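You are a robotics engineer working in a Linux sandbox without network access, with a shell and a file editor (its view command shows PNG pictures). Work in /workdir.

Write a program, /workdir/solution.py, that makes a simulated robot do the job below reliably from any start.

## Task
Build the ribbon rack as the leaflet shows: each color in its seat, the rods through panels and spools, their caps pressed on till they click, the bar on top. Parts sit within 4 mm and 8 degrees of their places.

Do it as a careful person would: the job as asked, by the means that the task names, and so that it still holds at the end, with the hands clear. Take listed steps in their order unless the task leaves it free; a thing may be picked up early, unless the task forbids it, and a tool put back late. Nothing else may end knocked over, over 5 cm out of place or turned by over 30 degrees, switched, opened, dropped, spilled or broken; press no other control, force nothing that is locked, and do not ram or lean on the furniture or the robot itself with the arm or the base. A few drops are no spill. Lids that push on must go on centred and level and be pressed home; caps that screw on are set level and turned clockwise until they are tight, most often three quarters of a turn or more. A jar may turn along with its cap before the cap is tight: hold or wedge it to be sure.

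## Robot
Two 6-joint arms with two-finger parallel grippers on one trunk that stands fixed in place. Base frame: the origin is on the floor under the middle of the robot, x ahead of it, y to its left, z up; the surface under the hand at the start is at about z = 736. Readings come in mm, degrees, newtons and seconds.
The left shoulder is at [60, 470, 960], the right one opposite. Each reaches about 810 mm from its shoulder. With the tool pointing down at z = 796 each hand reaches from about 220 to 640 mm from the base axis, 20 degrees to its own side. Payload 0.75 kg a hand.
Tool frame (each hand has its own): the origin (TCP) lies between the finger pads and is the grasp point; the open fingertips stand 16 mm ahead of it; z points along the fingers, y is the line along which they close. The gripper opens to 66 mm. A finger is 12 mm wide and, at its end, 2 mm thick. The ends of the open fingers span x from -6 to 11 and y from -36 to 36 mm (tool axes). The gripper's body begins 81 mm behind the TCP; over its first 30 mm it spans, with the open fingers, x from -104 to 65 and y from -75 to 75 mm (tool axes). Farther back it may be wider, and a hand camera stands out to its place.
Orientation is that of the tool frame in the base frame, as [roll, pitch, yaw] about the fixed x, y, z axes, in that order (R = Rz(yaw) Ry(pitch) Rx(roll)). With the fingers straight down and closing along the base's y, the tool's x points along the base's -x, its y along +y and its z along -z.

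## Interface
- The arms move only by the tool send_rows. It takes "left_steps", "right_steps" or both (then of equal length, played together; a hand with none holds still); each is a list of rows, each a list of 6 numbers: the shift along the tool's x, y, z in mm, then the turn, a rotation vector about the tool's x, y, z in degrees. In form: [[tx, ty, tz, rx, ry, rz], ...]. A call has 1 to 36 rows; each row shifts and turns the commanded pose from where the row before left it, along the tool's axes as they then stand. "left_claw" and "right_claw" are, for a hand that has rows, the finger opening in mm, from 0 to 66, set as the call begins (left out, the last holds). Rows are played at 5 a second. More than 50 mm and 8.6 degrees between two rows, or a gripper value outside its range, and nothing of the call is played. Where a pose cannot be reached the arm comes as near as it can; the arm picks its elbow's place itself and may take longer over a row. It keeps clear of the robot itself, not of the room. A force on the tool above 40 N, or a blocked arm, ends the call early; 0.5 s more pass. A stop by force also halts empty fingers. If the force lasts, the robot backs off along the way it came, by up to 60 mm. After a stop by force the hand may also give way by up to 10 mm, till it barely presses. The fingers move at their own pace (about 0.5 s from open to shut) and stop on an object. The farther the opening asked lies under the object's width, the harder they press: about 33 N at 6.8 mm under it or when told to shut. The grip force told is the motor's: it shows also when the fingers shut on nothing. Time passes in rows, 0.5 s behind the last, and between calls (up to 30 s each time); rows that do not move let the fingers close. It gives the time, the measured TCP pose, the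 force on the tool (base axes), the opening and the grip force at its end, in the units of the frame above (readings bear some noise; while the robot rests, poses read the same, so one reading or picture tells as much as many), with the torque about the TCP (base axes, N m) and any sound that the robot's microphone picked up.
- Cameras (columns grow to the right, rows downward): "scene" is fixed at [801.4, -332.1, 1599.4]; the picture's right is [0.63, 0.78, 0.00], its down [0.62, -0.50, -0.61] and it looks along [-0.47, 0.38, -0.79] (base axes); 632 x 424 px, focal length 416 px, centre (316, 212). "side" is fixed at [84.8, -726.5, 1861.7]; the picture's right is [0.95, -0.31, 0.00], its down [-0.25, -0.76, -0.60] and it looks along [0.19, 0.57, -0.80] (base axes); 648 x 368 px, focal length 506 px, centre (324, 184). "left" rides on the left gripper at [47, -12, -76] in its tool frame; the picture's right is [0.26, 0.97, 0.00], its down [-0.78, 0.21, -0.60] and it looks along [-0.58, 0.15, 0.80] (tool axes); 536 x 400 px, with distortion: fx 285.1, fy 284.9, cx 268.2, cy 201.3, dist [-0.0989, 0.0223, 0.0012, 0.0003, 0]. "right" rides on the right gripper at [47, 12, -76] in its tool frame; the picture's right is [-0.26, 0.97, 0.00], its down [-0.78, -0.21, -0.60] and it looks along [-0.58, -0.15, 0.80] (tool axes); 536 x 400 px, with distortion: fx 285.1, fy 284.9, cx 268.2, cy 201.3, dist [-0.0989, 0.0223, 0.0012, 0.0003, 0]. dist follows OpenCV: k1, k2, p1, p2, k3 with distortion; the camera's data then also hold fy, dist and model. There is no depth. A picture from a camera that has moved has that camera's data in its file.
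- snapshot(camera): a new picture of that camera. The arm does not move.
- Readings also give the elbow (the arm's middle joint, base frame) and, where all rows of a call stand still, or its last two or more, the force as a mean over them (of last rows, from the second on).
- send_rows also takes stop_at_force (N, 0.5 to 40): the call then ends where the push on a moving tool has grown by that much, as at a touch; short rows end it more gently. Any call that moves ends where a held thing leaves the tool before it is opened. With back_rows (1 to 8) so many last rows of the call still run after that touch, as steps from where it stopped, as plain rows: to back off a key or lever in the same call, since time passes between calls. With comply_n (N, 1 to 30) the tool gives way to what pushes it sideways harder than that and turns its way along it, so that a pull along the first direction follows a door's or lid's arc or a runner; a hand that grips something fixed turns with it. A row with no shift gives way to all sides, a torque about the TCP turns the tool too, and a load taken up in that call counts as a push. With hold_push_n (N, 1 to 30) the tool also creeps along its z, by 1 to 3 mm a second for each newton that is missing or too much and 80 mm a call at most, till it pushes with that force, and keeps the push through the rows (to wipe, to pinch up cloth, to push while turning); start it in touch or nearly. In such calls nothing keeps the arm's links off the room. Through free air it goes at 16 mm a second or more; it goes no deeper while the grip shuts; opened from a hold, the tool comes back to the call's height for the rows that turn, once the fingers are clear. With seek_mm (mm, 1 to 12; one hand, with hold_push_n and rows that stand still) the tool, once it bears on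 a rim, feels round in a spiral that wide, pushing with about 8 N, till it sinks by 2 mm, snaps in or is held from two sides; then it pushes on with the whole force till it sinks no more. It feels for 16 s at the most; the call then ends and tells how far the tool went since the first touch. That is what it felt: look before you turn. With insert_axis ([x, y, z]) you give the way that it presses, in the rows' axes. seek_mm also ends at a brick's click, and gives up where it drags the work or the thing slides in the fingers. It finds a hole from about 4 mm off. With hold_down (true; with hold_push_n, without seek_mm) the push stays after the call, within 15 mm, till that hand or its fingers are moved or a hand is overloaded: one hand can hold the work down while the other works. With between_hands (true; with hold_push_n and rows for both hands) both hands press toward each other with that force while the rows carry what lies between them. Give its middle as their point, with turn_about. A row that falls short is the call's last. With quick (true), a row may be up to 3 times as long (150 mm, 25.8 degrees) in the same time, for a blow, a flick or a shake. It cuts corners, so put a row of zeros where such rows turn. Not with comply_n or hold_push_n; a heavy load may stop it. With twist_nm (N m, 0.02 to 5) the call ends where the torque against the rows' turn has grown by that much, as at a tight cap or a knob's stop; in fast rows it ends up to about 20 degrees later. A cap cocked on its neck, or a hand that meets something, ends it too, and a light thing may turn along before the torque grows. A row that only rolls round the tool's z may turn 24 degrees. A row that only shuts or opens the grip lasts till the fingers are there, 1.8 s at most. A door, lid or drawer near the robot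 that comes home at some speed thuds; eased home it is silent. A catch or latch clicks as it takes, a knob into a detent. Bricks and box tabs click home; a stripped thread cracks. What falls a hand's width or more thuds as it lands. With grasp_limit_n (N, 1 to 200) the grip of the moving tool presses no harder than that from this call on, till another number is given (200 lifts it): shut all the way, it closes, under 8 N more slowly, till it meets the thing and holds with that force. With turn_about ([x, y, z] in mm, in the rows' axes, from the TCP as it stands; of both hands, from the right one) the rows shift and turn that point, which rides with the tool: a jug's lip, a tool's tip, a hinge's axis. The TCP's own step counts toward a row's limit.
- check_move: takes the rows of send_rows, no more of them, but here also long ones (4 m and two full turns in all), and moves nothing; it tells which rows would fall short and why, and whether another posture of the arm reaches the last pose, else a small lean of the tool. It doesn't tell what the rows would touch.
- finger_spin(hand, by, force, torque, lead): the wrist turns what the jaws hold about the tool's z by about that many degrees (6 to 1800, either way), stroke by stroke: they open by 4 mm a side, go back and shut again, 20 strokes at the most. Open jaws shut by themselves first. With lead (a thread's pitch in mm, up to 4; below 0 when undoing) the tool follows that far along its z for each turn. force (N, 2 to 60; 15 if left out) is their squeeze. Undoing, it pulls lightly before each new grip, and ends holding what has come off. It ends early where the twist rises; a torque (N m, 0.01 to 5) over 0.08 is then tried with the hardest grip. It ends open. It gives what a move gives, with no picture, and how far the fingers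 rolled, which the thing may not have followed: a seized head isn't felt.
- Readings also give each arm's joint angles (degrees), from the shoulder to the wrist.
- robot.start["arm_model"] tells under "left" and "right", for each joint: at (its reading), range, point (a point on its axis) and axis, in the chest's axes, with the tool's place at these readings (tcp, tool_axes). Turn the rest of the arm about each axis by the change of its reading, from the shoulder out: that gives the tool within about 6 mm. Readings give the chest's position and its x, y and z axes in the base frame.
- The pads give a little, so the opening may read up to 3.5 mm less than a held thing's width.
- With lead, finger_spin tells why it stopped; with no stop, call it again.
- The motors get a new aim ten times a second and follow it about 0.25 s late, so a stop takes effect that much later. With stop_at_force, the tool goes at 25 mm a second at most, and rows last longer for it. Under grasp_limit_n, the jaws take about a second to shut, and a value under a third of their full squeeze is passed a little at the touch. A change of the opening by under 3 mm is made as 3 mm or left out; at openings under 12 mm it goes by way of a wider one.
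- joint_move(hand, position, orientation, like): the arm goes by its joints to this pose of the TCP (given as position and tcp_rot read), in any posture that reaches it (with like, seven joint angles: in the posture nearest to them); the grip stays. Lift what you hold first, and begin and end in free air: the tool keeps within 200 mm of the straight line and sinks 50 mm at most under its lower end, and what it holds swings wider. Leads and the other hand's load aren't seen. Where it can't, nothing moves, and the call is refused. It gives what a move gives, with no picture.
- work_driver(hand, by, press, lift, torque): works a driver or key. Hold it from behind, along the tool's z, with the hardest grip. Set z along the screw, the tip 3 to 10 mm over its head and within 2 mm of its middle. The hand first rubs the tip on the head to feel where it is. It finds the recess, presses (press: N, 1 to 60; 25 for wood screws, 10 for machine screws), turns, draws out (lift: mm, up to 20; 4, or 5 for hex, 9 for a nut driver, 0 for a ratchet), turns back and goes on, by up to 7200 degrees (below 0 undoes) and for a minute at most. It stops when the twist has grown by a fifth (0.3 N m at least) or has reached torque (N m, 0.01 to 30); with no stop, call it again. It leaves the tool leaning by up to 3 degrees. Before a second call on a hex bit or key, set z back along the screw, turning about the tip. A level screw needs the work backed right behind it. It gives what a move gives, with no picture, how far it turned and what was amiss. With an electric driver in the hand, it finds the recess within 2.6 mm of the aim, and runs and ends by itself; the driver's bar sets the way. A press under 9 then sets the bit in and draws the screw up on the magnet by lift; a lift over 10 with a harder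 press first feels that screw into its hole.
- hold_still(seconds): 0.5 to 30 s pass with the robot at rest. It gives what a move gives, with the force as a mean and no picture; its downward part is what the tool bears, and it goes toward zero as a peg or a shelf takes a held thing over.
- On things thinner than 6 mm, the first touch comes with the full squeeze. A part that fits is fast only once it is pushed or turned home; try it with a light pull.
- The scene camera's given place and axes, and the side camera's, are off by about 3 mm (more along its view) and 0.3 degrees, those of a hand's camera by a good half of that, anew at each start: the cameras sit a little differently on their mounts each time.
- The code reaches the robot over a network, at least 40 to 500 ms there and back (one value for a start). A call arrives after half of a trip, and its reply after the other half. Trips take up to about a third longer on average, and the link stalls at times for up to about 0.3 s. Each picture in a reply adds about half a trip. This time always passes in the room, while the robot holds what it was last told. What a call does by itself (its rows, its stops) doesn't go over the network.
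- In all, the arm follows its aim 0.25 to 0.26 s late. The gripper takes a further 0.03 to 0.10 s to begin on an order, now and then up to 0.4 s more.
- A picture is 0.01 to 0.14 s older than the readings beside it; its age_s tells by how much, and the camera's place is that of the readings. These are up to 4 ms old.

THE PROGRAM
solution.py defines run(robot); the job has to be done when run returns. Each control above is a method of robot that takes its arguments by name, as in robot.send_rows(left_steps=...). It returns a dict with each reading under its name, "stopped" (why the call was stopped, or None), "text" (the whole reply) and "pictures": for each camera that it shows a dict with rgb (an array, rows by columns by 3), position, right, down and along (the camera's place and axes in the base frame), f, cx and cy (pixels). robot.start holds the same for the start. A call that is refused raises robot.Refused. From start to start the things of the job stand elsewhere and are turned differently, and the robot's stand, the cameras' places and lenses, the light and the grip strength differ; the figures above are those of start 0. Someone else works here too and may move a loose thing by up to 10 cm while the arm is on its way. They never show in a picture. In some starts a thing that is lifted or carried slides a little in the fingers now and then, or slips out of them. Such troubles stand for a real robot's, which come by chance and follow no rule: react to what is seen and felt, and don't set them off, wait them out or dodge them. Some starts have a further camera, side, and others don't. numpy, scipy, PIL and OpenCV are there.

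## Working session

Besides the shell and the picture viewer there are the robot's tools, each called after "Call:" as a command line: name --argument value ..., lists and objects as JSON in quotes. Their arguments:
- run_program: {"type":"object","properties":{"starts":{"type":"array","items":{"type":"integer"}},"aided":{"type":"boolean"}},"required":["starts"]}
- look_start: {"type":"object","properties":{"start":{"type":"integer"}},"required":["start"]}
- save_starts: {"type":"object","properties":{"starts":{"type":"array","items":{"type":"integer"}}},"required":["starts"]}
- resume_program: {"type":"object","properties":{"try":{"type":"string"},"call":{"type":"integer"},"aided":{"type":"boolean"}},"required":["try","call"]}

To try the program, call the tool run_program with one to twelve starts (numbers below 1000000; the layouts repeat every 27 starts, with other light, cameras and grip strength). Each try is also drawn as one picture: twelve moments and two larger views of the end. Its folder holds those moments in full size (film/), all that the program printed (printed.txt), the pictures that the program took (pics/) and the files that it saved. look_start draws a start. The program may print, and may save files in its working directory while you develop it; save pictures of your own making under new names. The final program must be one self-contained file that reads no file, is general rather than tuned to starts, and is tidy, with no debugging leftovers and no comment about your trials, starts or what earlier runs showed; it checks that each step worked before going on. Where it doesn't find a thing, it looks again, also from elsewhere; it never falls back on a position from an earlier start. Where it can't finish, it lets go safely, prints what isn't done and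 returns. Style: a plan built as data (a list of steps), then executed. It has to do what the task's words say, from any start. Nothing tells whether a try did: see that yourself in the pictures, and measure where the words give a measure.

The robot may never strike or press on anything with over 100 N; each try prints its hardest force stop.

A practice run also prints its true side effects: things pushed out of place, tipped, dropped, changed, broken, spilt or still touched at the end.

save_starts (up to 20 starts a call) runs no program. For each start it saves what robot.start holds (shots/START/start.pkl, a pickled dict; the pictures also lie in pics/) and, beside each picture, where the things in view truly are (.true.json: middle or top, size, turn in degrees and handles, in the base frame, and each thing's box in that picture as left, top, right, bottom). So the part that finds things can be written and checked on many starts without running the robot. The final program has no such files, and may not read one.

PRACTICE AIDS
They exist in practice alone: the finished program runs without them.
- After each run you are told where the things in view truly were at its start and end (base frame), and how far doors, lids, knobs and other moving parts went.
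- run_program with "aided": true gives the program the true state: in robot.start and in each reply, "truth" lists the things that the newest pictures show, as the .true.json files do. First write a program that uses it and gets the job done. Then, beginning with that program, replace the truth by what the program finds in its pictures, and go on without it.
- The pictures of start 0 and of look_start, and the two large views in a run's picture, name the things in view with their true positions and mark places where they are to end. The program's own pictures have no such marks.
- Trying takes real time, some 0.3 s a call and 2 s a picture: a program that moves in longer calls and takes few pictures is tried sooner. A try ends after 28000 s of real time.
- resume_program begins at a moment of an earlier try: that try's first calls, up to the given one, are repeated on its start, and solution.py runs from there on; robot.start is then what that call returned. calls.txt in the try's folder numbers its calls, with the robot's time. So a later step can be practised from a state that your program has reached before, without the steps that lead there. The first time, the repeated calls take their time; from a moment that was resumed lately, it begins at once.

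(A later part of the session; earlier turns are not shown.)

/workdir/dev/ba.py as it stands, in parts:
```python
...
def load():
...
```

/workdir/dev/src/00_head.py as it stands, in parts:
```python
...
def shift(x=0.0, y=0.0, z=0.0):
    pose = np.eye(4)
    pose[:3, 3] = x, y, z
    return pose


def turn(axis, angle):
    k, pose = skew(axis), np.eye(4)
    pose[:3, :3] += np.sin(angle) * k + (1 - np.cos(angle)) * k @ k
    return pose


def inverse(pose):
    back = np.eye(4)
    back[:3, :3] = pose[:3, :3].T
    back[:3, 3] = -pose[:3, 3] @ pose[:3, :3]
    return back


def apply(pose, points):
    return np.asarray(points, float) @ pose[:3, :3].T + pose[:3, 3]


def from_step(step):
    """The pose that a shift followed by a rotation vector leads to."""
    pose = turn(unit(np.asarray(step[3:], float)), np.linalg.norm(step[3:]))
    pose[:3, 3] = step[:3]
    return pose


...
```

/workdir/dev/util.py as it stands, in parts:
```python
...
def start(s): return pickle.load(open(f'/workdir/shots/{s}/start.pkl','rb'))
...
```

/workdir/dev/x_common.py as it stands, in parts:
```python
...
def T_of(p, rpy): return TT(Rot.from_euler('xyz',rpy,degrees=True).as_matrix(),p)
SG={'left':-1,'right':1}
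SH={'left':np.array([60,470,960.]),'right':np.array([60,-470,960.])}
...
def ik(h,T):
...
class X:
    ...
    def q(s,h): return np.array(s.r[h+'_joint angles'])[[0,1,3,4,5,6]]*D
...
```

View /workdir/v/a.png

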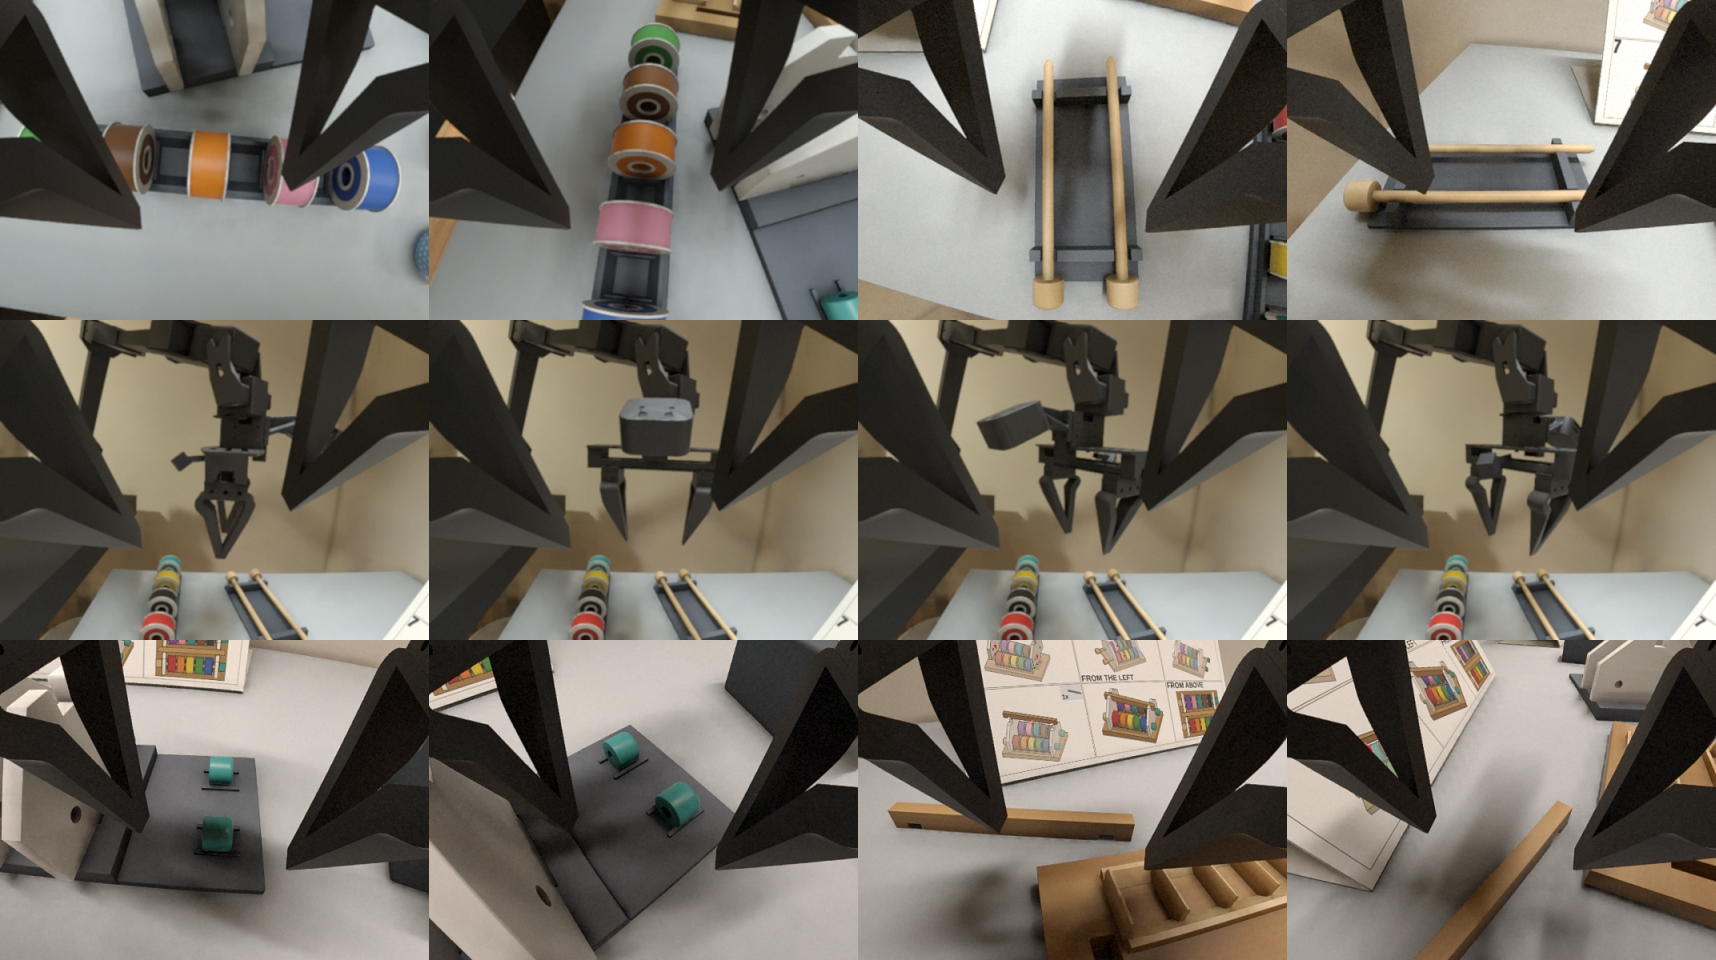

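```bash
cd /workdir/dev; export OMP_NUM_THREADS=1 OPENBLAS_NUM_THREADS=1; cat x3.py; python -c "
from x_common import *
L=pickle.load(open('/workdir/runs/011_start27/log.pkl','rb'))['log']
print(len(L))
for i,l in enumerate(L[:50]):
    h=l['h'];r=l['r'];c=ik(h,l['cmd'])/D;q=ik(h,T_of(r[h+'_position'],r[h+'_tcp_rot']))/D
    print(i,c,np.array(r[h+'_joint angles'])[[0,1,3,4,5,6]],q[:3],r[h+'_position'],r[h+'_tcp_rot'])
"
```

```text
def run(robot):
    x=X(robot);h='right'
    def rec(tag): x.log[-1]['tag']=tag
    for i in range(2): x.go(h,x.cmd[h],pad=1);rec('still')
    T=TT(down(0,10,10),[560,-430,830]);x.go(h,T,pad=2,claw=0);rec('T')
    for ax in range(3):
        for a in list(np.arange(-8,-4.1,.3)):
            if a==-8: U=T.copy();U[ax,3]-=25;x.go(h,U)
            U=T.copy();U[ax,3]+=a;x.go(h,U);rec('lin%d'%ax)
    for ax in (1,2):
        for a in list(np.arange(-1,0.6,.12)):
            if a==-1: x.go(h,T@TT(Rot.from_rotvec(np.eye(3)[ax]*-4*D).as_matrix(),[0,0,0]))
            x.go(h,T@TT(Rot.from_rotvec(np.eye(3)[ax]*a*D).as_matrix(),[0,0,0]));rec('rot%d'%ax)
    U=T.copy();U[2,3]=790;x.go(h,U)
    for z in range(776,738,-2):
        U=T.copy();U[2,3]=z;x.go(h,U,pad=2);rec('press')
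        if x.r['stopped']: break
    U=T.copy();U[2,3]=800;x.go(h,U);rec('up')
    U=T.copy();U[2,3]=785;x.go(h,U);rec('up')
    U=T.copy();U[2,3]=725;x.go(h,U,mm=4,stop_at_force=8);rec('stop');print(x.r['stopped'],[l for l in x.r['text'].split('\n') if 'left' not in l])
    x.go(h,U,pad=2);rec('stop')
    U=T.copy();U[2,3]=765;x.go(h,U);rec('stop')
    x.save()
103
0 [ 4.58 -6.1  94.46  0.09 92.83  4.48] [ 4.6 -6.1 94.4  0.  92.9  4.5] [ 4.62 -6.09 94.45] [382.0, -444.0, 1073.5] [-179.9, -1.2, -179.9]
1 [ 4.58 -6.1  94.46  0.09 92.83  4.48] [ 4.6 -6.1 94.4  0.  92.9  4.5] [ 4.62 -6.09 94.45] [382.0, -444.0, 1073.5] [-179.9, -1.2, -179.9]
2 [ 4.17 32.24 88.94  1.34 48.89  3.38] [ 4.4 31.9 89.5  1.1 49.4  3.5] [ 4.4  31.9  89.46] [555.8, -429.0, 830.0] [178.5, 9.2, -179.9]
3 [ 4.41 28.26 96.1   1.36 45.69  3.55] [ 4.4 29.5 95.2  1.1 46.3  3.6] [ 4.37 29.49 95.33] [535.4, -430.8, 823.2] [178.5, 8.9, 180.0]
4 [ 4.24 30.94 91.29  1.35 47.83  3.43] [ 4.4 30.6 91.9  1.1 48.   3.6] [ 4.42 30.53 91.97] [548.3, -429.6, 830.0] [178.5, 9.5, 180.0]
5 [ 4.24 30.99 91.2   1.35 47.87  3.43] [ 4.4 30.9 91.5  1.1 48.2  3.6] [ 4.42 30.87 91.49] [549.7, -429.4, 829.4] [178.5, 9.4, 180.0]
6 [ 4.24 31.04 91.11  1.35 47.91  3.42] [ 4.4 30.9 91.5  1.1 48.2  3.6] [ 4.42 30.88 91.49] [549.7, -429.4, 829.3] [178.5, 9.4, 180.0]
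7 [ 4.24 31.08 91.03  1.35 47.95  3.42] [ 4.4 30.9 91.5  1.1 48.2  3.6] [ 4.42 30.88 91.49] [549.7, -429.4, 829.3] [178.5, 9.4, 180.0]
8 [ 4.23 31.13 90.94  1.35 47.99  3.42] [ 4.4 31.1 91.2  1.1 48.3  3.6] [ 4.42 31.04 91.31] [550.4, -429.4, 828.8] [178.5, 9.4, 180.0]
9 [ 4.23 31.18 90.85  1.35 48.03  3.42] [ 4.4 31.1 91.2  1.1 48.3  3.6] [ 4.4  31.06 91.27] [550.2, -429.5, 828.8] [178.5, 9.3, -180.0]
10 [ 4.23 31.23 90.76  1.35 48.07  3.42] [ 4.4 31.1 91.   1.1 48.4  3.6] [ 4.4  31.16 90.97] [551.5, -429.5, 829.4] [178.5, 9.4, -180.0]
11 [ 4.22 31.28 90.68  1.35 48.1   3.41] [ 4.4 31.2 91.   1.1 48.4  3.6] [ 4.39 31.19 90.91] [551.7, -429.5, 829.4] [178.5, 9.4, -180.0]
12 [ 4.22 31.33 90.59  1.34 48.14  3.41] [ 4.4 31.2 91.   1.1 48.4  3.6] [ 4.39 31.19 90.91] [551.7, -429.5, 829.4] [178.5, 9.4, -180.0]
13 [ 4.22 31.37 90.5   1.34 48.18  3.41] [ 4.4 31.4 90.6  1.1 48.5  3.6] [ 4.42 31.39 90.63] [552.7, -429.2, 829.0] [178.5, 9.4, -180.0]
14 [ 4.22 31.42 90.41  1.34 48.22  3.41] [ 4.4 31.4 90.6  1.1 48.5  3.6] [ 4.42 31.41 90.6 ] [552.8, -429.2, 829.0] [178.5, 9.4, -180.0]
15 [ 4.21 31.47 90.32  1.34 48.26  3.41] [ 4.4 31.4 90.6  1.1 48.5  3.6] [ 4.42 31.41 90.6 ] [552.8, -429.2, 829.0] [178.5, 9.4, -180.0]
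16 [ 4.21 31.52 90.24  1.34 48.3   3.4 ] [ 4.4 31.4 90.6  1.1 48.5  3.6] [ 4.42 31.41 90.6 ] [552.8, -429.2, 829.0] [178.5, 9.4, -180.0]
17 [ 4.21 31.57 90.15  1.34 48.34  3.4 ] [ 4.4 31.6 90.3  1.1 48.6  3.6] [ 4.4  31.59 90.32] [553.8, -429.3, 828.8] [178.5, 9.4, -180.0]
18 [ 1.1  32.05 89.28  2.04 48.81 -0.11] [ 1.2 32.  89.6  1.6 49.   0.5] [ 1.18 31.96 89.64] [557.4, -455.5, 828.8] [178.5, 9.4, 179.5]
19 [ 3.19 32.15 89.09  1.57 48.84  2.26] [ 3.2 32.  89.4  1.4 49.1  2.3] [ 3.18 32.   89.46] [557.3, -438.7, 829.3] [178.4, 9.4, 179.9]
20 [ 3.23 32.15 89.08  1.56 48.84  2.3 ] [ 3.2 32.1 89.3  1.4 49.1  2.4] [ 3.18 32.12 89.33] [557.8, -438.7, 828.9] [178.4, 9.4, 179.8]
21 [ 3.27 32.16 89.08  1.55 48.84  2.35] [ 3.2 32.1 89.3  1.4 49.1  2.4] [ 3.18 32.12 89.33] [557.8, -438.7, 828.9] [178.4, 9.4, 179.8]
22 [ 3.3  32.16 89.07  1.54 48.84  2.39] [ 3.2 32.1 89.3  1.4 49.1  2.4] [ 3.18 32.12 89.33] [557.8, -438.7, 828.9] [178.4, 9.4, 179.8]
23 [ 3.34 32.16 89.07  1.53 48.85  2.43] [ 3.2 32.1 89.3  1.3 49.1  2.5] [ 3.17 32.1  89.36] [557.7, -438.8, 828.9] [178.4, 9.4, 179.7]
24 [ 3.38 32.17 89.06  1.52 48.85  2.47] [ 3.2 32.1 89.3  1.3 49.1  2.5] [ 3.17 32.1  89.36] [557.7, -438.8, 828.9] [178.4, 9.4, 179.7]
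25 [ 3.41 32.17 89.06  1.52 48.85  2.51] [ 3.2 32.1 89.3  1.3 49.1  2.5] [ 3.17 32.1  89.36] [557.7, -438.8, 828.9] [178.4, 9.4, 179.7]
26 [ 3.45 32.17 89.05  1.51 48.85  2.56] [ 3.2 32.1 89.3  1.3 49.1  2.5] [ 3.17 32.1  89.36] [557.7, -438.8, 828.9] [178.4, 9.4, 179.7]
27 [ 3.49 32.17 89.05  1.5  48.85  2.6 ] [ 3.3 32.1 89.3  1.3 49.1  2.7] [ 3.25 32.11 89.35] [557.7, -438.2, 828.9] [178.4, 9.4, 179.7]
28 [ 3.52 32.18 89.04  1.49 48.85  2.64] [ 3.3 32.1 89.3  1.3 49.1  2.7] [ 3.25 32.11 89.35] [557.7, -438.2, 828.9] [178.4, 9.4, 179.7]
29 [ 3.56 32.18 89.04  1.48 48.85  2.68] [ 3.3 32.1 89.3  1.3 49.1  2.7] [ 3.32 32.12 89.38] [557.6, -437.6, 828.7] [178.4, 9.4, 179.7]
30 [ 3.6  32.18 89.03  1.47 48.86  2.72] [ 3.3 32.1 89.3  1.3 49.1  2.7] [ 3.32 32.12 89.38] [557.6, -437.6, 828.7] [178.4, 9.4, 179.7]
31 [ 3.63 32.19 89.03  1.47 48.86  2.76] [ 3.4 32.1 89.3  1.3 49.1  2.8] [ 3.38 32.12 89.37] [557.6, -437.1, 828.7] [178.4, 9.4, 179.7]
32 [ 3.67 32.19 89.02  1.46 48.86  2.81] [ 3.4 32.1 89.3  1.3 49.1  2.8] [ 3.38 32.12 89.37] [557.6, -437.1, 828.7] [178.4, 9.4, 179.7]
33 [ 4.17 34.84 89.8   1.42 45.42  3.26] [ 4.  34.7 89.3  1.2 46.   3.3] [ 3.99 34.68 89.39] [561.4, -432.0, 808.1] [178.4, 9.9, 179.7]
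34 [ 4.17 33.04 89.26  1.36 47.76  3.34] [ 4.  34.4 89.3  1.2 47.9  3.3] [ 3.99 34.34 89.33] [555.8, -432.3, 810.2] [178.5, 8.3, 179.8]
35 [ 4.17 33.01 89.25  1.36 47.8   3.34] [ 4.  34.3 89.3  1.2 48.2  3.4] [ 3.98 34.34 89.36] [555.0, -432.4, 810.0] [178.5, 8.1, 179.8]
36 [ 4.17 32.98 89.23  1.36 47.84  3.34] [ 4.  34.3 89.3  1.2 48.2  3.4] [ 3.98 34.34 89.36] [555.0, -432.4, 810.0] [178.5, 8.1, 179.8]
37 [ 4.17 32.95 89.22  1.36 47.89  3.35] [ 4.  34.3 89.3  1.2 48.2  3.4] [ 3.98 34.34 89.36] [555.0, -432.4, 810.0] [178.5, 8.1, 179.8]
38 [ 4.17 32.92 89.21  1.36 47.93  3.35] [ 4.  34.3 89.2  1.1 48.4  3.4] [ 3.97 34.34 89.25] [555.0, -432.5, 810.4] [178.5, 8.0, 179.7]
39 [ 4.17 32.89 89.2   1.36 47.97  3.35] [ 4.  34.3 89.2  1.1 48.4  3.4] [ 3.97 34.34 89.25] [555.0, -432.5, 810.4] [178.5, 8.0, 179.7]
40 [ 4.17 32.86 89.19  1.36 48.01  3.35] [ 4.  34.3 89.2  1.1 48.4  3.4] [ 3.97 34.34 89.25] [555.0, -432.5, 810.4] [178.5, 8.0, 179.7]
41 [ 4.17 32.83 89.18  1.36 48.05  3.35] [ 4.  34.3 89.2  1.1 48.4  3.4] [ 3.97 34.32 89.28] [554.9, -432.5, 810.4] [178.5, 8.0, 179.7]
42 [ 4.17 32.8  89.16  1.36 48.1   3.35] [ 4.  34.3 89.2  1.1 48.4  3.4] [ 3.97 34.32 89.28] [554.9, -432.5, 810.4] [178.5, 8.0, 179.7]
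43 [ 4.17 32.77 89.15  1.36 48.14  3.35] [ 4.  34.2 89.2  1.1 48.5  3.4] [ 3.98 34.2  89.28] [554.8, -432.4, 811.4] [178.5, 8.0, 179.7]
44 [ 4.17 32.74 89.14  1.36 48.18  3.36] [ 4.  34.2 89.2  1.1 48.5  3.4] [ 3.98 34.2  89.28] [554.8, -432.4, 811.4] [178.5, 8.0, 179.7]
45 [ 4.17 32.71 89.13  1.35 48.22  3.36] [ 4.  34.2 89.2  1.1 48.5  3.4] [ 3.98 34.2  89.28] [554.8, -432.4, 811.4] [178.5, 8.0, 179.7]
46 [ 4.17 32.68 89.12  1.35 48.27  3.36] [ 4.  34.1 89.2  1.1 48.6  3.4] [ 3.98 34.12 89.29] [554.7, -432.4, 812.0] [178.5, 8.0, 179.7]
47 [ 4.17 32.65 89.11  1.35 48.31  3.36] [ 4.  34.1 89.2  1.1 48.6  3.4] [ 3.98 34.12 89.29] [554.7, -432.4, 812.0] [178.5, 8.0, 179.7]
48 [ 4.3  30.34 93.03  1.   42.7   3.71] [ 4.  31.7 92.1  1.  43.5  3.4] [ 3.99 31.72 92.11] [560.4, -432.5, 822.1] [178.3, 12.7, 179.7]
49 [ 4.2  31.74 89.98  1.26 47.34  3.45] [ 4.  31.7 90.2  0.9 47.5  3.6] [ 4.01 31.7  90.21] [558.6, -432.6, 829.1] [178.5, 10.6, 179.7]
```

```bash
cd /workdir/dev; export OMP_NUM_THREADS=1 OPENBLAS_NUM_THREADS=1; df -h /workdir | tail -1; cat > kp.py <<'E'
from x_common import *
from pm import shift,turn,apply,X,Y,Z
def frames(h,q):
    s=SG[h];T=shift(*SH[h]);out=[]
    for off,ax,a in zip(((0,0,0),(0,0,0),(59.55,0,300),(0,0,200),(0,0,100),(0,0,104.7)),(s*Z,Y,Y,s*Z,Y,s*Z),q):
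        T=T@shift(*off)@turn(ax,a);out.append((T,T[:3,:3]@ax))
    return out,T@shift(0,0,95.05)
def grav(h,q):
    fr,T=frames(h,q);m=[(1,.8,(20,0,200)),(2,.32,(0,0,100)),(3,.41,(0,0,50)),(4,.12,(0,0,45)),(5,.55,(-5,0,0))]
    return np.array([sum(fr[j][1]@np.cross(apply(fr[i][0],c)-fr[j][0][:3,3],-9.81e-3*kg*Z) for i,kg,c in m if i>=j) for j in range(6)])
for run in ('011_start27','010_start27','009_start82'):
  L=pickle.load(open(f'/workdir/runs/{run}/log.pkl','rb'))['log']
  for H in SG:
    A=[];pq=None
    for l in L:
        h=l['h'];r=l['r']
        if h!=H: continue
        if l.get('tag')=='stop' or 'reach' in r['text']: break
        c=ik(h,l['cmd'])/D;q=np.array(r[h+'_joint angles'])[[0,1,3,4,5,6]]
        fr,T=frames(h,q*D);F=np.array(r[h+'_ft_force']);M=np.array(r[h+'_wrist_torque'])
        tau=np.array([a@(np.cross((T[:3,3]-f[:3,3])/1000,F)+M) for f,a in fr])
        if pq is not None: A.append((c-q,tau,grav(h,q*D),q-pq))
        pq=q
        if l.get('tag')=='press': print(c-q,tau,F)
    if len(A)<12: continue
    A=np.array(A);print(run,H,len(A))
    for j in range(6):
        M=np.c_[-A[:,1,j],A[:,2,j],np.ones(len(A))];x=np.linalg.lstsq(M,A[:,0,j],rcond=None)[0]
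        m=abs(A[:,3,j])>1
        s=np.sign(A[m,3,j]);N=np.c_[s,s*abs(A[m,2,j]),A[m,2,j],np.ones(m.sum())];y=np.linalg.lstsq(N,A[m,0,j],rcond=None)[0]
        print(j,'deg/Nm,grav,const',x,'res %.2f'%(A[:,0,j]-M@x).std(),'| fric,load,grav,const',y,'res %.2f'%(A[m,0,j]-N@y).std(),'g range',A[:,2,j].min().round(1),A[:,2,j].max().round(1))
E
python kp.py 2>&1 | grep -v Warn
```

```text
/dev/vda        252G  2.2G   79G   3% /
[ 0.17  0.03  0.9   0.12 -0.67 -0.18] [-0.35 -2.07 -1.67  0.08 -0.46  0.13] [ 2.1 -0.3  3.5]
[ 0.17  0.07  0.82  0.13 -0.63 -0.09] [-0.15 -1.94 -1.67  0.07 -0.48  0.11] [2.4 0.1 3.2]
[ 0.17  0.01  0.83  0.14 -0.78 -0.1 ] [ 0.18 -1.61 -0.96  0.17 -0.11  0.11] [0.5 0.6 3.2]
[ 0.17 -0.05  0.84  0.14 -0.73 -0.11] [-0.27 -0.84 -0.23  0.04  0.15  0.1 ] [-0.6 -0.4  2.1]
[ 0.17 -0.11  0.85  0.15 -0.68 -0.12] [-0.06 -1.32 -0.66  0.05 -0.01  0.06] [0.  0.  2.8]
[ 0.17 -0.07  0.85  0.16 -0.83 -0.13] [ 0.38 -1.12 -0.19  0.19  0.26  0.08] [-1.3  0.8  2.9]
[ 0.17  0.18  0.85  0.17 -0.97 -0.14] [-0.1  -2.03  0.08  0.1   0.71  0.1 ] [-3.8 -0.3  5.8]
[ 0.17  0.42  0.85  0.18 -1.12 -0.05] [ 0.01 -3.32 -0.43  0.09  0.79  0.06] [-4.3 -0.2  8.7]
[ 0.07  0.67  0.85  0.18 -1.26 -0.06] [ 0.07 -4.51  0.12  0.13  1.55  0.12] [-8.3 -0.3 12.8]
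[ 0.07  0.92  0.85  0.19 -1.4  -0.07] [-0.01 -5.9  -0.31  0.08  1.67  0.08] [-9.3 -0.6 16. ]
[ 0.07  1.07  0.84  0.2  -1.44 -0.08] [-0.37 -6.13 -0.26  0.03  1.81  0.11] [-9.7 -1.3 16.8]
[ 0.07  1.32  0.83  0.21 -1.58 -0.09] [ 0.09 -7.31 -0.23  0.05  2.14  0.03] [-12.1  -0.7  20. ]
[ 0.07  1.57  0.91  0.22 -1.82 -0.1 ] [ 0.06 -7.95 -0.02  0.04  2.52  0.04] [-13.9  -0.9  22.1]
[ 0.07  1.82  0.9   0.23 -1.96 -0.11] [-0.07 -9.46 -1.21  0.03  2.17  0.02] [-12.5  -1.1  24.6]
[ 0.07  1.98  0.88  0.23 -2.   -0.02] [ 0.29 -9.7  -0.35  0.12  2.79  0.05] [-16.   -0.6  26.4]
[ 0.07  2.23  0.96  0.24 -2.13  0.06] [  0.48 -10.74  -0.48   0.09   3.04  -0.04] [-17.4  -0.5  29.1]
[ 0.07  2.49  0.94  0.25 -2.16  0.05] [  0.19 -11.4   -0.43   0.03   3.24  -0.01] [-18.8  -1.1  30.9]
[ 0.07  2.65  0.91  0.26 -2.29  0.04] [  0.17 -12.2   -0.46   0.04   3.46   0.02] [-20.1  -1.2  33.1]
[ 0.07  2.91  0.88  0.27 -2.22  0.03] [  0.34 -12.8   -0.98   0.05   3.28  -0.03] [-19.4  -0.9  34. ]
011_start27 right 99
0 deg/Nm,grav,const [0.16 0.   0.09] res 0.13 | fric,load,grav,const [ 0.04  0.    0.   -0.05] res 0.00 g range 0.0 0.0
1 deg/Nm,grav,const [ 0.24 -0.27  1.61] res 0.46 | fric,load,grav,const [ 0.28  0.09 -1.05  6.51] res 0.06 g range 3.7 7.1
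2 deg/Nm,grav,const [ 0.28 -0.76  2.73] res 0.22 | fric,load,grav,const [ 10.61  -3.39   3.81 -10.9 ] res 0.11 g range 2.7 3.3
3 deg/Nm,grav,const [-0.08 19.92  0.32] res 0.09 | fric,load,grav,const [ 0.12  0.   -0.    0.12] res 0.00 g range -0.0 0.0
4 deg/Nm,grav,const [  0.16 -11.68   1.11] res 0.46 | fric,load,grav,const [-0.53  5.8  -0.23 -0.4 ] res 0.10 g range 0.0 0.2
5 deg/Nm,grav,const [  2.15 416.77  -0.33] res 0.19 | fric,load,grav,const [    0.48  -206.28 -1525.98     0.77] res 0.00 g range -0.0 0.0
010_start27 left 32
0 deg/Nm,grav,const [0.13 0.   0.16] res 0.21 | fric,load,grav,const [0.22 0.   0.   0.14] res 0.08 g range 0.0 0.0
1 deg/Nm,grav,const [ 0.36  0.02 -0.34] res 0.46 | fric,load,grav,const [ 0.06  0.09 -0.03 -0.03] res 0.12 g range 4.2 8.0
2 deg/Nm,grav,const [ 0.24 -1.74  4.92] res 0.31 | fric,load,grav,const [ 6.63 -1.97  1.19 -4.04] res 0.24 g range 2.8 3.2
3 deg/Nm,grav,const [ 0.64 -0.58 -0.8 ] res 0.24 | fric,load,grav,const [ 0.2  -1.02 -1.53 -0.65] res 0.03 g range -0.2 0.2
4 deg/Nm,grav,const [-0.02 -0.87  0.19] res 0.21 | fric,load,grav,const [ 0.09  0.97 -0.86  0.15] res 0.17 g range -0.2 0.1
5 deg/Nm,grav,const [  3.33 -55.36   0.48] res 0.27 | fric,load,grav,const [  0.43   5.21 -39.96   0.37] res 0.17 g range -0.0 0.0
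010_start27 right 132
0 deg/Nm,grav,const [0.25 0.   0.  ] res 0.22 | fric,load,grav,const [ 0.22  0.    0.   -0.07] res 0.12 g range 0.0 0.0
1 deg/Nm,grav,const [ 0.19 -0.15  0.36] res 0.69 | fric,load,grav,const [ 0.39  0.05 -0.15  0.31] res 0.21 g range 2.2 8.2
2 deg/Nm,grav,const [ 0.23  0.34 -0.65] res 0.33 | fric,load,grav,const [ 1.2  -0.22  0.25 -0.53] res 0.22 g range 2.1 3.5
3 deg/Nm,grav,const [ 0.27 -0.49  0.47] res 0.39 | fric,load,grav,const [ 0.02  1.26 -0.64  0.39] res 0.40 g range -0.3 0.2
4 deg/Nm,grav,const [-0.03 -1.32 -0.35] res 0.28 | fric,load,grav,const [ 0.18 -0.21 -0.42 -0.24] res 0.23 g range -0.3 0.2
5 deg/Nm,grav,const [ 3.71  5.76 -0.13] res 0.27 | fric,load,grav,const [ 0.36 -3.99 20.23 -0.12] res 0.27 g range -0.0 0.0
009_start82 left 75
0 deg/Nm,grav,const [ 0.19  0.   -0.05] res 0.26 | fric,load,grav,const [ 0.26  0.    0.   -0.07] res 0.14 g range 0.0 0.0
1 deg/Nm,grav,const [ 0.42 -0.11  0.18] res 0.56 | fric,load,grav,const [ 0.54  0.02 -0.19  0.54] res 0.27 g range 2.3 9.0
2 deg/Nm,grav,const [ 0.26  0.28 -0.55] res 0.54 | fric,load,grav,const [ 0.43  0.01  0.47 -1.03] res 0.53 g range 1.6 3.3
3 deg/Nm,grav,const [ 0.   -0.9  -0.04] res 0.42 | fric,load,grav,const [ 0.21 -0.12 -0.9  -0.03] res 0.39 g range -0.2 0.4
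4 deg/Nm,grav,const [ 0.01 -0.93 -0.26] res 0.38 | fric,load,grav,const [ 0.17  0.26 -0.67 -0.26] res 0.32 g range -0.6 0.2
5 deg/Nm,grav,const [ 4.39 23.4   0.07] res 0.31 | fric,load,grav,const [  0.35 -31.28  14.46   0.05] res 0.34 g range -0.0 0.0
```

```bash
cd /workdir/dev; export OMP_NUM_THREADS=1 OPENBLAS_NUM_THREADS=1; head -10 kp.py > kp2.py; cat >> kp2.py <<'E'
from pm import from_step,inverse
from scipy.optimize import least_squares
for run in ('010_start27','009_start82'):
  L=pickle.load(open(f'/workdir/runs/{run}/log.pkl','rb'))['log']
  st=pickle.load(open(f'/workdir/shots/{run[-2:]}/start.pkl','rb'))
  for H in SG:
    A=[];pq=None;C0=T_of(st[H+'_position'],st[H+'_tcp_rot'])
    for l in L:
        h=l['h'];r=l['r']
        if h!=H: continue
        if 'reach' in r['text'] or r['stopped']: break
        q=np.array(r[h+'_joint angles'])[[0,1,3,4,5,6]]
        if pq is not None and abs(q-pq).max()>2: A.append((l['cmd'],q,grav(h,q*D),q-pq))
        pq=q
    if len(A)<12: continue
    Q,G,DQ=[np.array([a[i] for a in A]) for i in (1,2,3)];m=abs(DQ)>2;S=np.sign(DQ)
    def res(x,full=False):
        E=C0@from_step(x[:6]*[1,1,1,D,D,D])@inverse(C0)
        C=np.array([(lambda c:c/D if c is not None else a[1])(ik(H,E@a[0])) for a in A])
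        r=(C-Q-G*x[6:12]-S*(x[12:18]+x[18:24]*abs(G)))*m
        return r if full else np.r_[r.ravel(),x[6:]*.1]
    x=least_squares(res,np.zeros(24),loss='soft_l1',f_scale=.1).x;r=res(x,True)
    T=C0@from_step(x[:6]*[1,1,1,D,D,D])
    print(run,H,len(A),'E',x[:6],st[H+'_position'],st[H+'_tcp_rot'],T[:3,3],Rot.from_matrix(T[:3,:3]).as_euler('xyz',degrees=True),'lag0',(ik(H,T)-ik(H,C0))/D,grav(H,ik(H,C0)));print(' g',x[6:12],'f',x[12:18],'l',x[18:24],'res',np.sqrt((r**2).sum(0)/m.sum(0)))
E
python kp2.py 2>&1 | grep -v Warn; python -c "
from util import *
for s in range(12):
    st=start(s);print(st['left_tcp_rot'],st['right_tcp_rot'],st['left_ft_force'],st['chest position'],st['chest axes'][0])"
```

```text
010_start27 left 25 E [-0.03  0.47 -2.64  0.59  0.37 -0.08] [288.4, 17.7, 1048.5] [178.7, -0.7, 179.6] [ 288.46   18.11 1051.15] [179.29  -1.07 179.69] lag0 [-0.26 -0.32  0.04  0.62 -0.07 -0.  ] [ 0.    7.26  3.17  0.02 -0.   -0.  ]
 g [ 0.   -0.05 -0.04 -0.38 -0.5   0.04] f [ 0.26 -0.23  1.5   0.15  0.11  0.5 ] l [-0.    0.14 -0.31  0.17  0.88  0.01] res [0.07 0.1  0.21 0.09 0.17 0.19]
010_start27 right 79 E [-0.07  0.51 -4.75  0.03 -0.79 -0.  ] [382.0, -443.9, 1073.5] [-180.0, -1.2, -179.9] [ 382.17 -443.39 1078.24] [-179.97   -0.41 -179.9 ] lag0 [ 0.15 -0.44 -0.43 -0.09  0.09  0.14] [ 0.    3.67  3.3   0.    0.01 -0.  ]
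 g [-0.   -0.16 -0.1  -1.33 -0.91  0.09] f [0.21 0.29 0.56 0.18 0.16 0.4 ] l [-0.    0.07  0.01  0.27 -0.08 -0.1 ] res [0.13 0.16 0.2  0.18 0.21 0.22]
009_start82 left 73 E [-1.34 -0.21 -3.32 -0.02 -0.81  0.03] [312.7, 483.1, 1024.1] [-179.9, -1.1, 179.9] [ 314.1   482.89 1027.4 ] [-179.92   -0.29  179.87] lag0 [ 0.05 -0.36 -0.33  0.02 -0.12  0.02] [ 0.    2.36  3.28 -0.    0.02  0.  ]
 g [-0.   -0.15 -0.15 -1.58 -0.85 -0.03] f [0.27 0.43 0.15 0.24 0.17 0.39] l [-0.    0.04  0.13 -0.62  0.16 -0.15] res [0.15 0.18 0.27 0.21 0.22 0.32]
[178.8, -0.7, 179.8] [-178.9, -0.9, -179.7] [0.2, -0.5, 1.4] [-0.1, -0.0, 959.8] [1.0, 0.0003, 0.0]
[178.9, -0.8, 179.8] [-179.2, -1.0, -179.8] [1.0, -0.8, -0.3] [0.0, 0.0, 960.0] [1.0, 0.0, 0.0]
[179.0, -0.7, 179.8] [-179.3, -0.9, -179.9] [-0.7, 0.1, 0.4] [0.0, -0.0, 959.9] [1.0, 0.0002, 0.0]
[179.5, -1.0, 179.9] [-178.7, -0.7, -179.5] [-0.2, 0.1, -0.7] [-0.0, -0.0, 960.0] [1.0, 0.0, 0.0]
[178.9, -0.8, 179.7] [-179.2, -0.8, -179.8] [0.6, -0.3, -0.1] [-0.1, -0.2, 959.8] [1.0, 0.0, 0.0]
[179.1, -1.0, 179.8] [-178.9, -0.7, -179.7] [-0.7, 0.1, 0.1] [0.2, 0.0, 960.2] [1.0, 0.0, 0.0]
[179.6, -1.3, 179.9] [-178.9, -0.6, -179.7] [0.7, 0.2, -1.0] [-0.1, -0.2, 960.0] [1.0, 0.0, 0.0]
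[179.3, -1.0, 179.9] [-179.0, -0.6, -179.5] [-0.5, -0.4, -0.4] [0.0, 0.0, 960.1] [1.0, 0.0, 0.0]
[179.1, -0.8, 179.8] [-179.0, -0.8, -179.6] [-0.4, 0.2, -0.5] [-0.0, 0.0, 960.0] [1.0, 0.0, 0.0]
[179.1, -1.0, 179.8] [-179.0, -0.8, -179.7] [-0.1, 0.4, 0.7] [0.1, 0.2, 960.0] [1.0, 0.0, 0.0]
[179.0, -0.7, 179.8] [-179.2, -1.0, -179.9] [0.3, 0.7, 0.3] [0.0, 0.0, 960.1] [1.0, -0.0003, 0.0]
[179.0, -0.8, 179.8] [-178.9, -0.9, -179.8] [0.2, -0.3, 0.9] [-0.1, 0.1, 959.9] [1.0, 0.0, 0.0]
```

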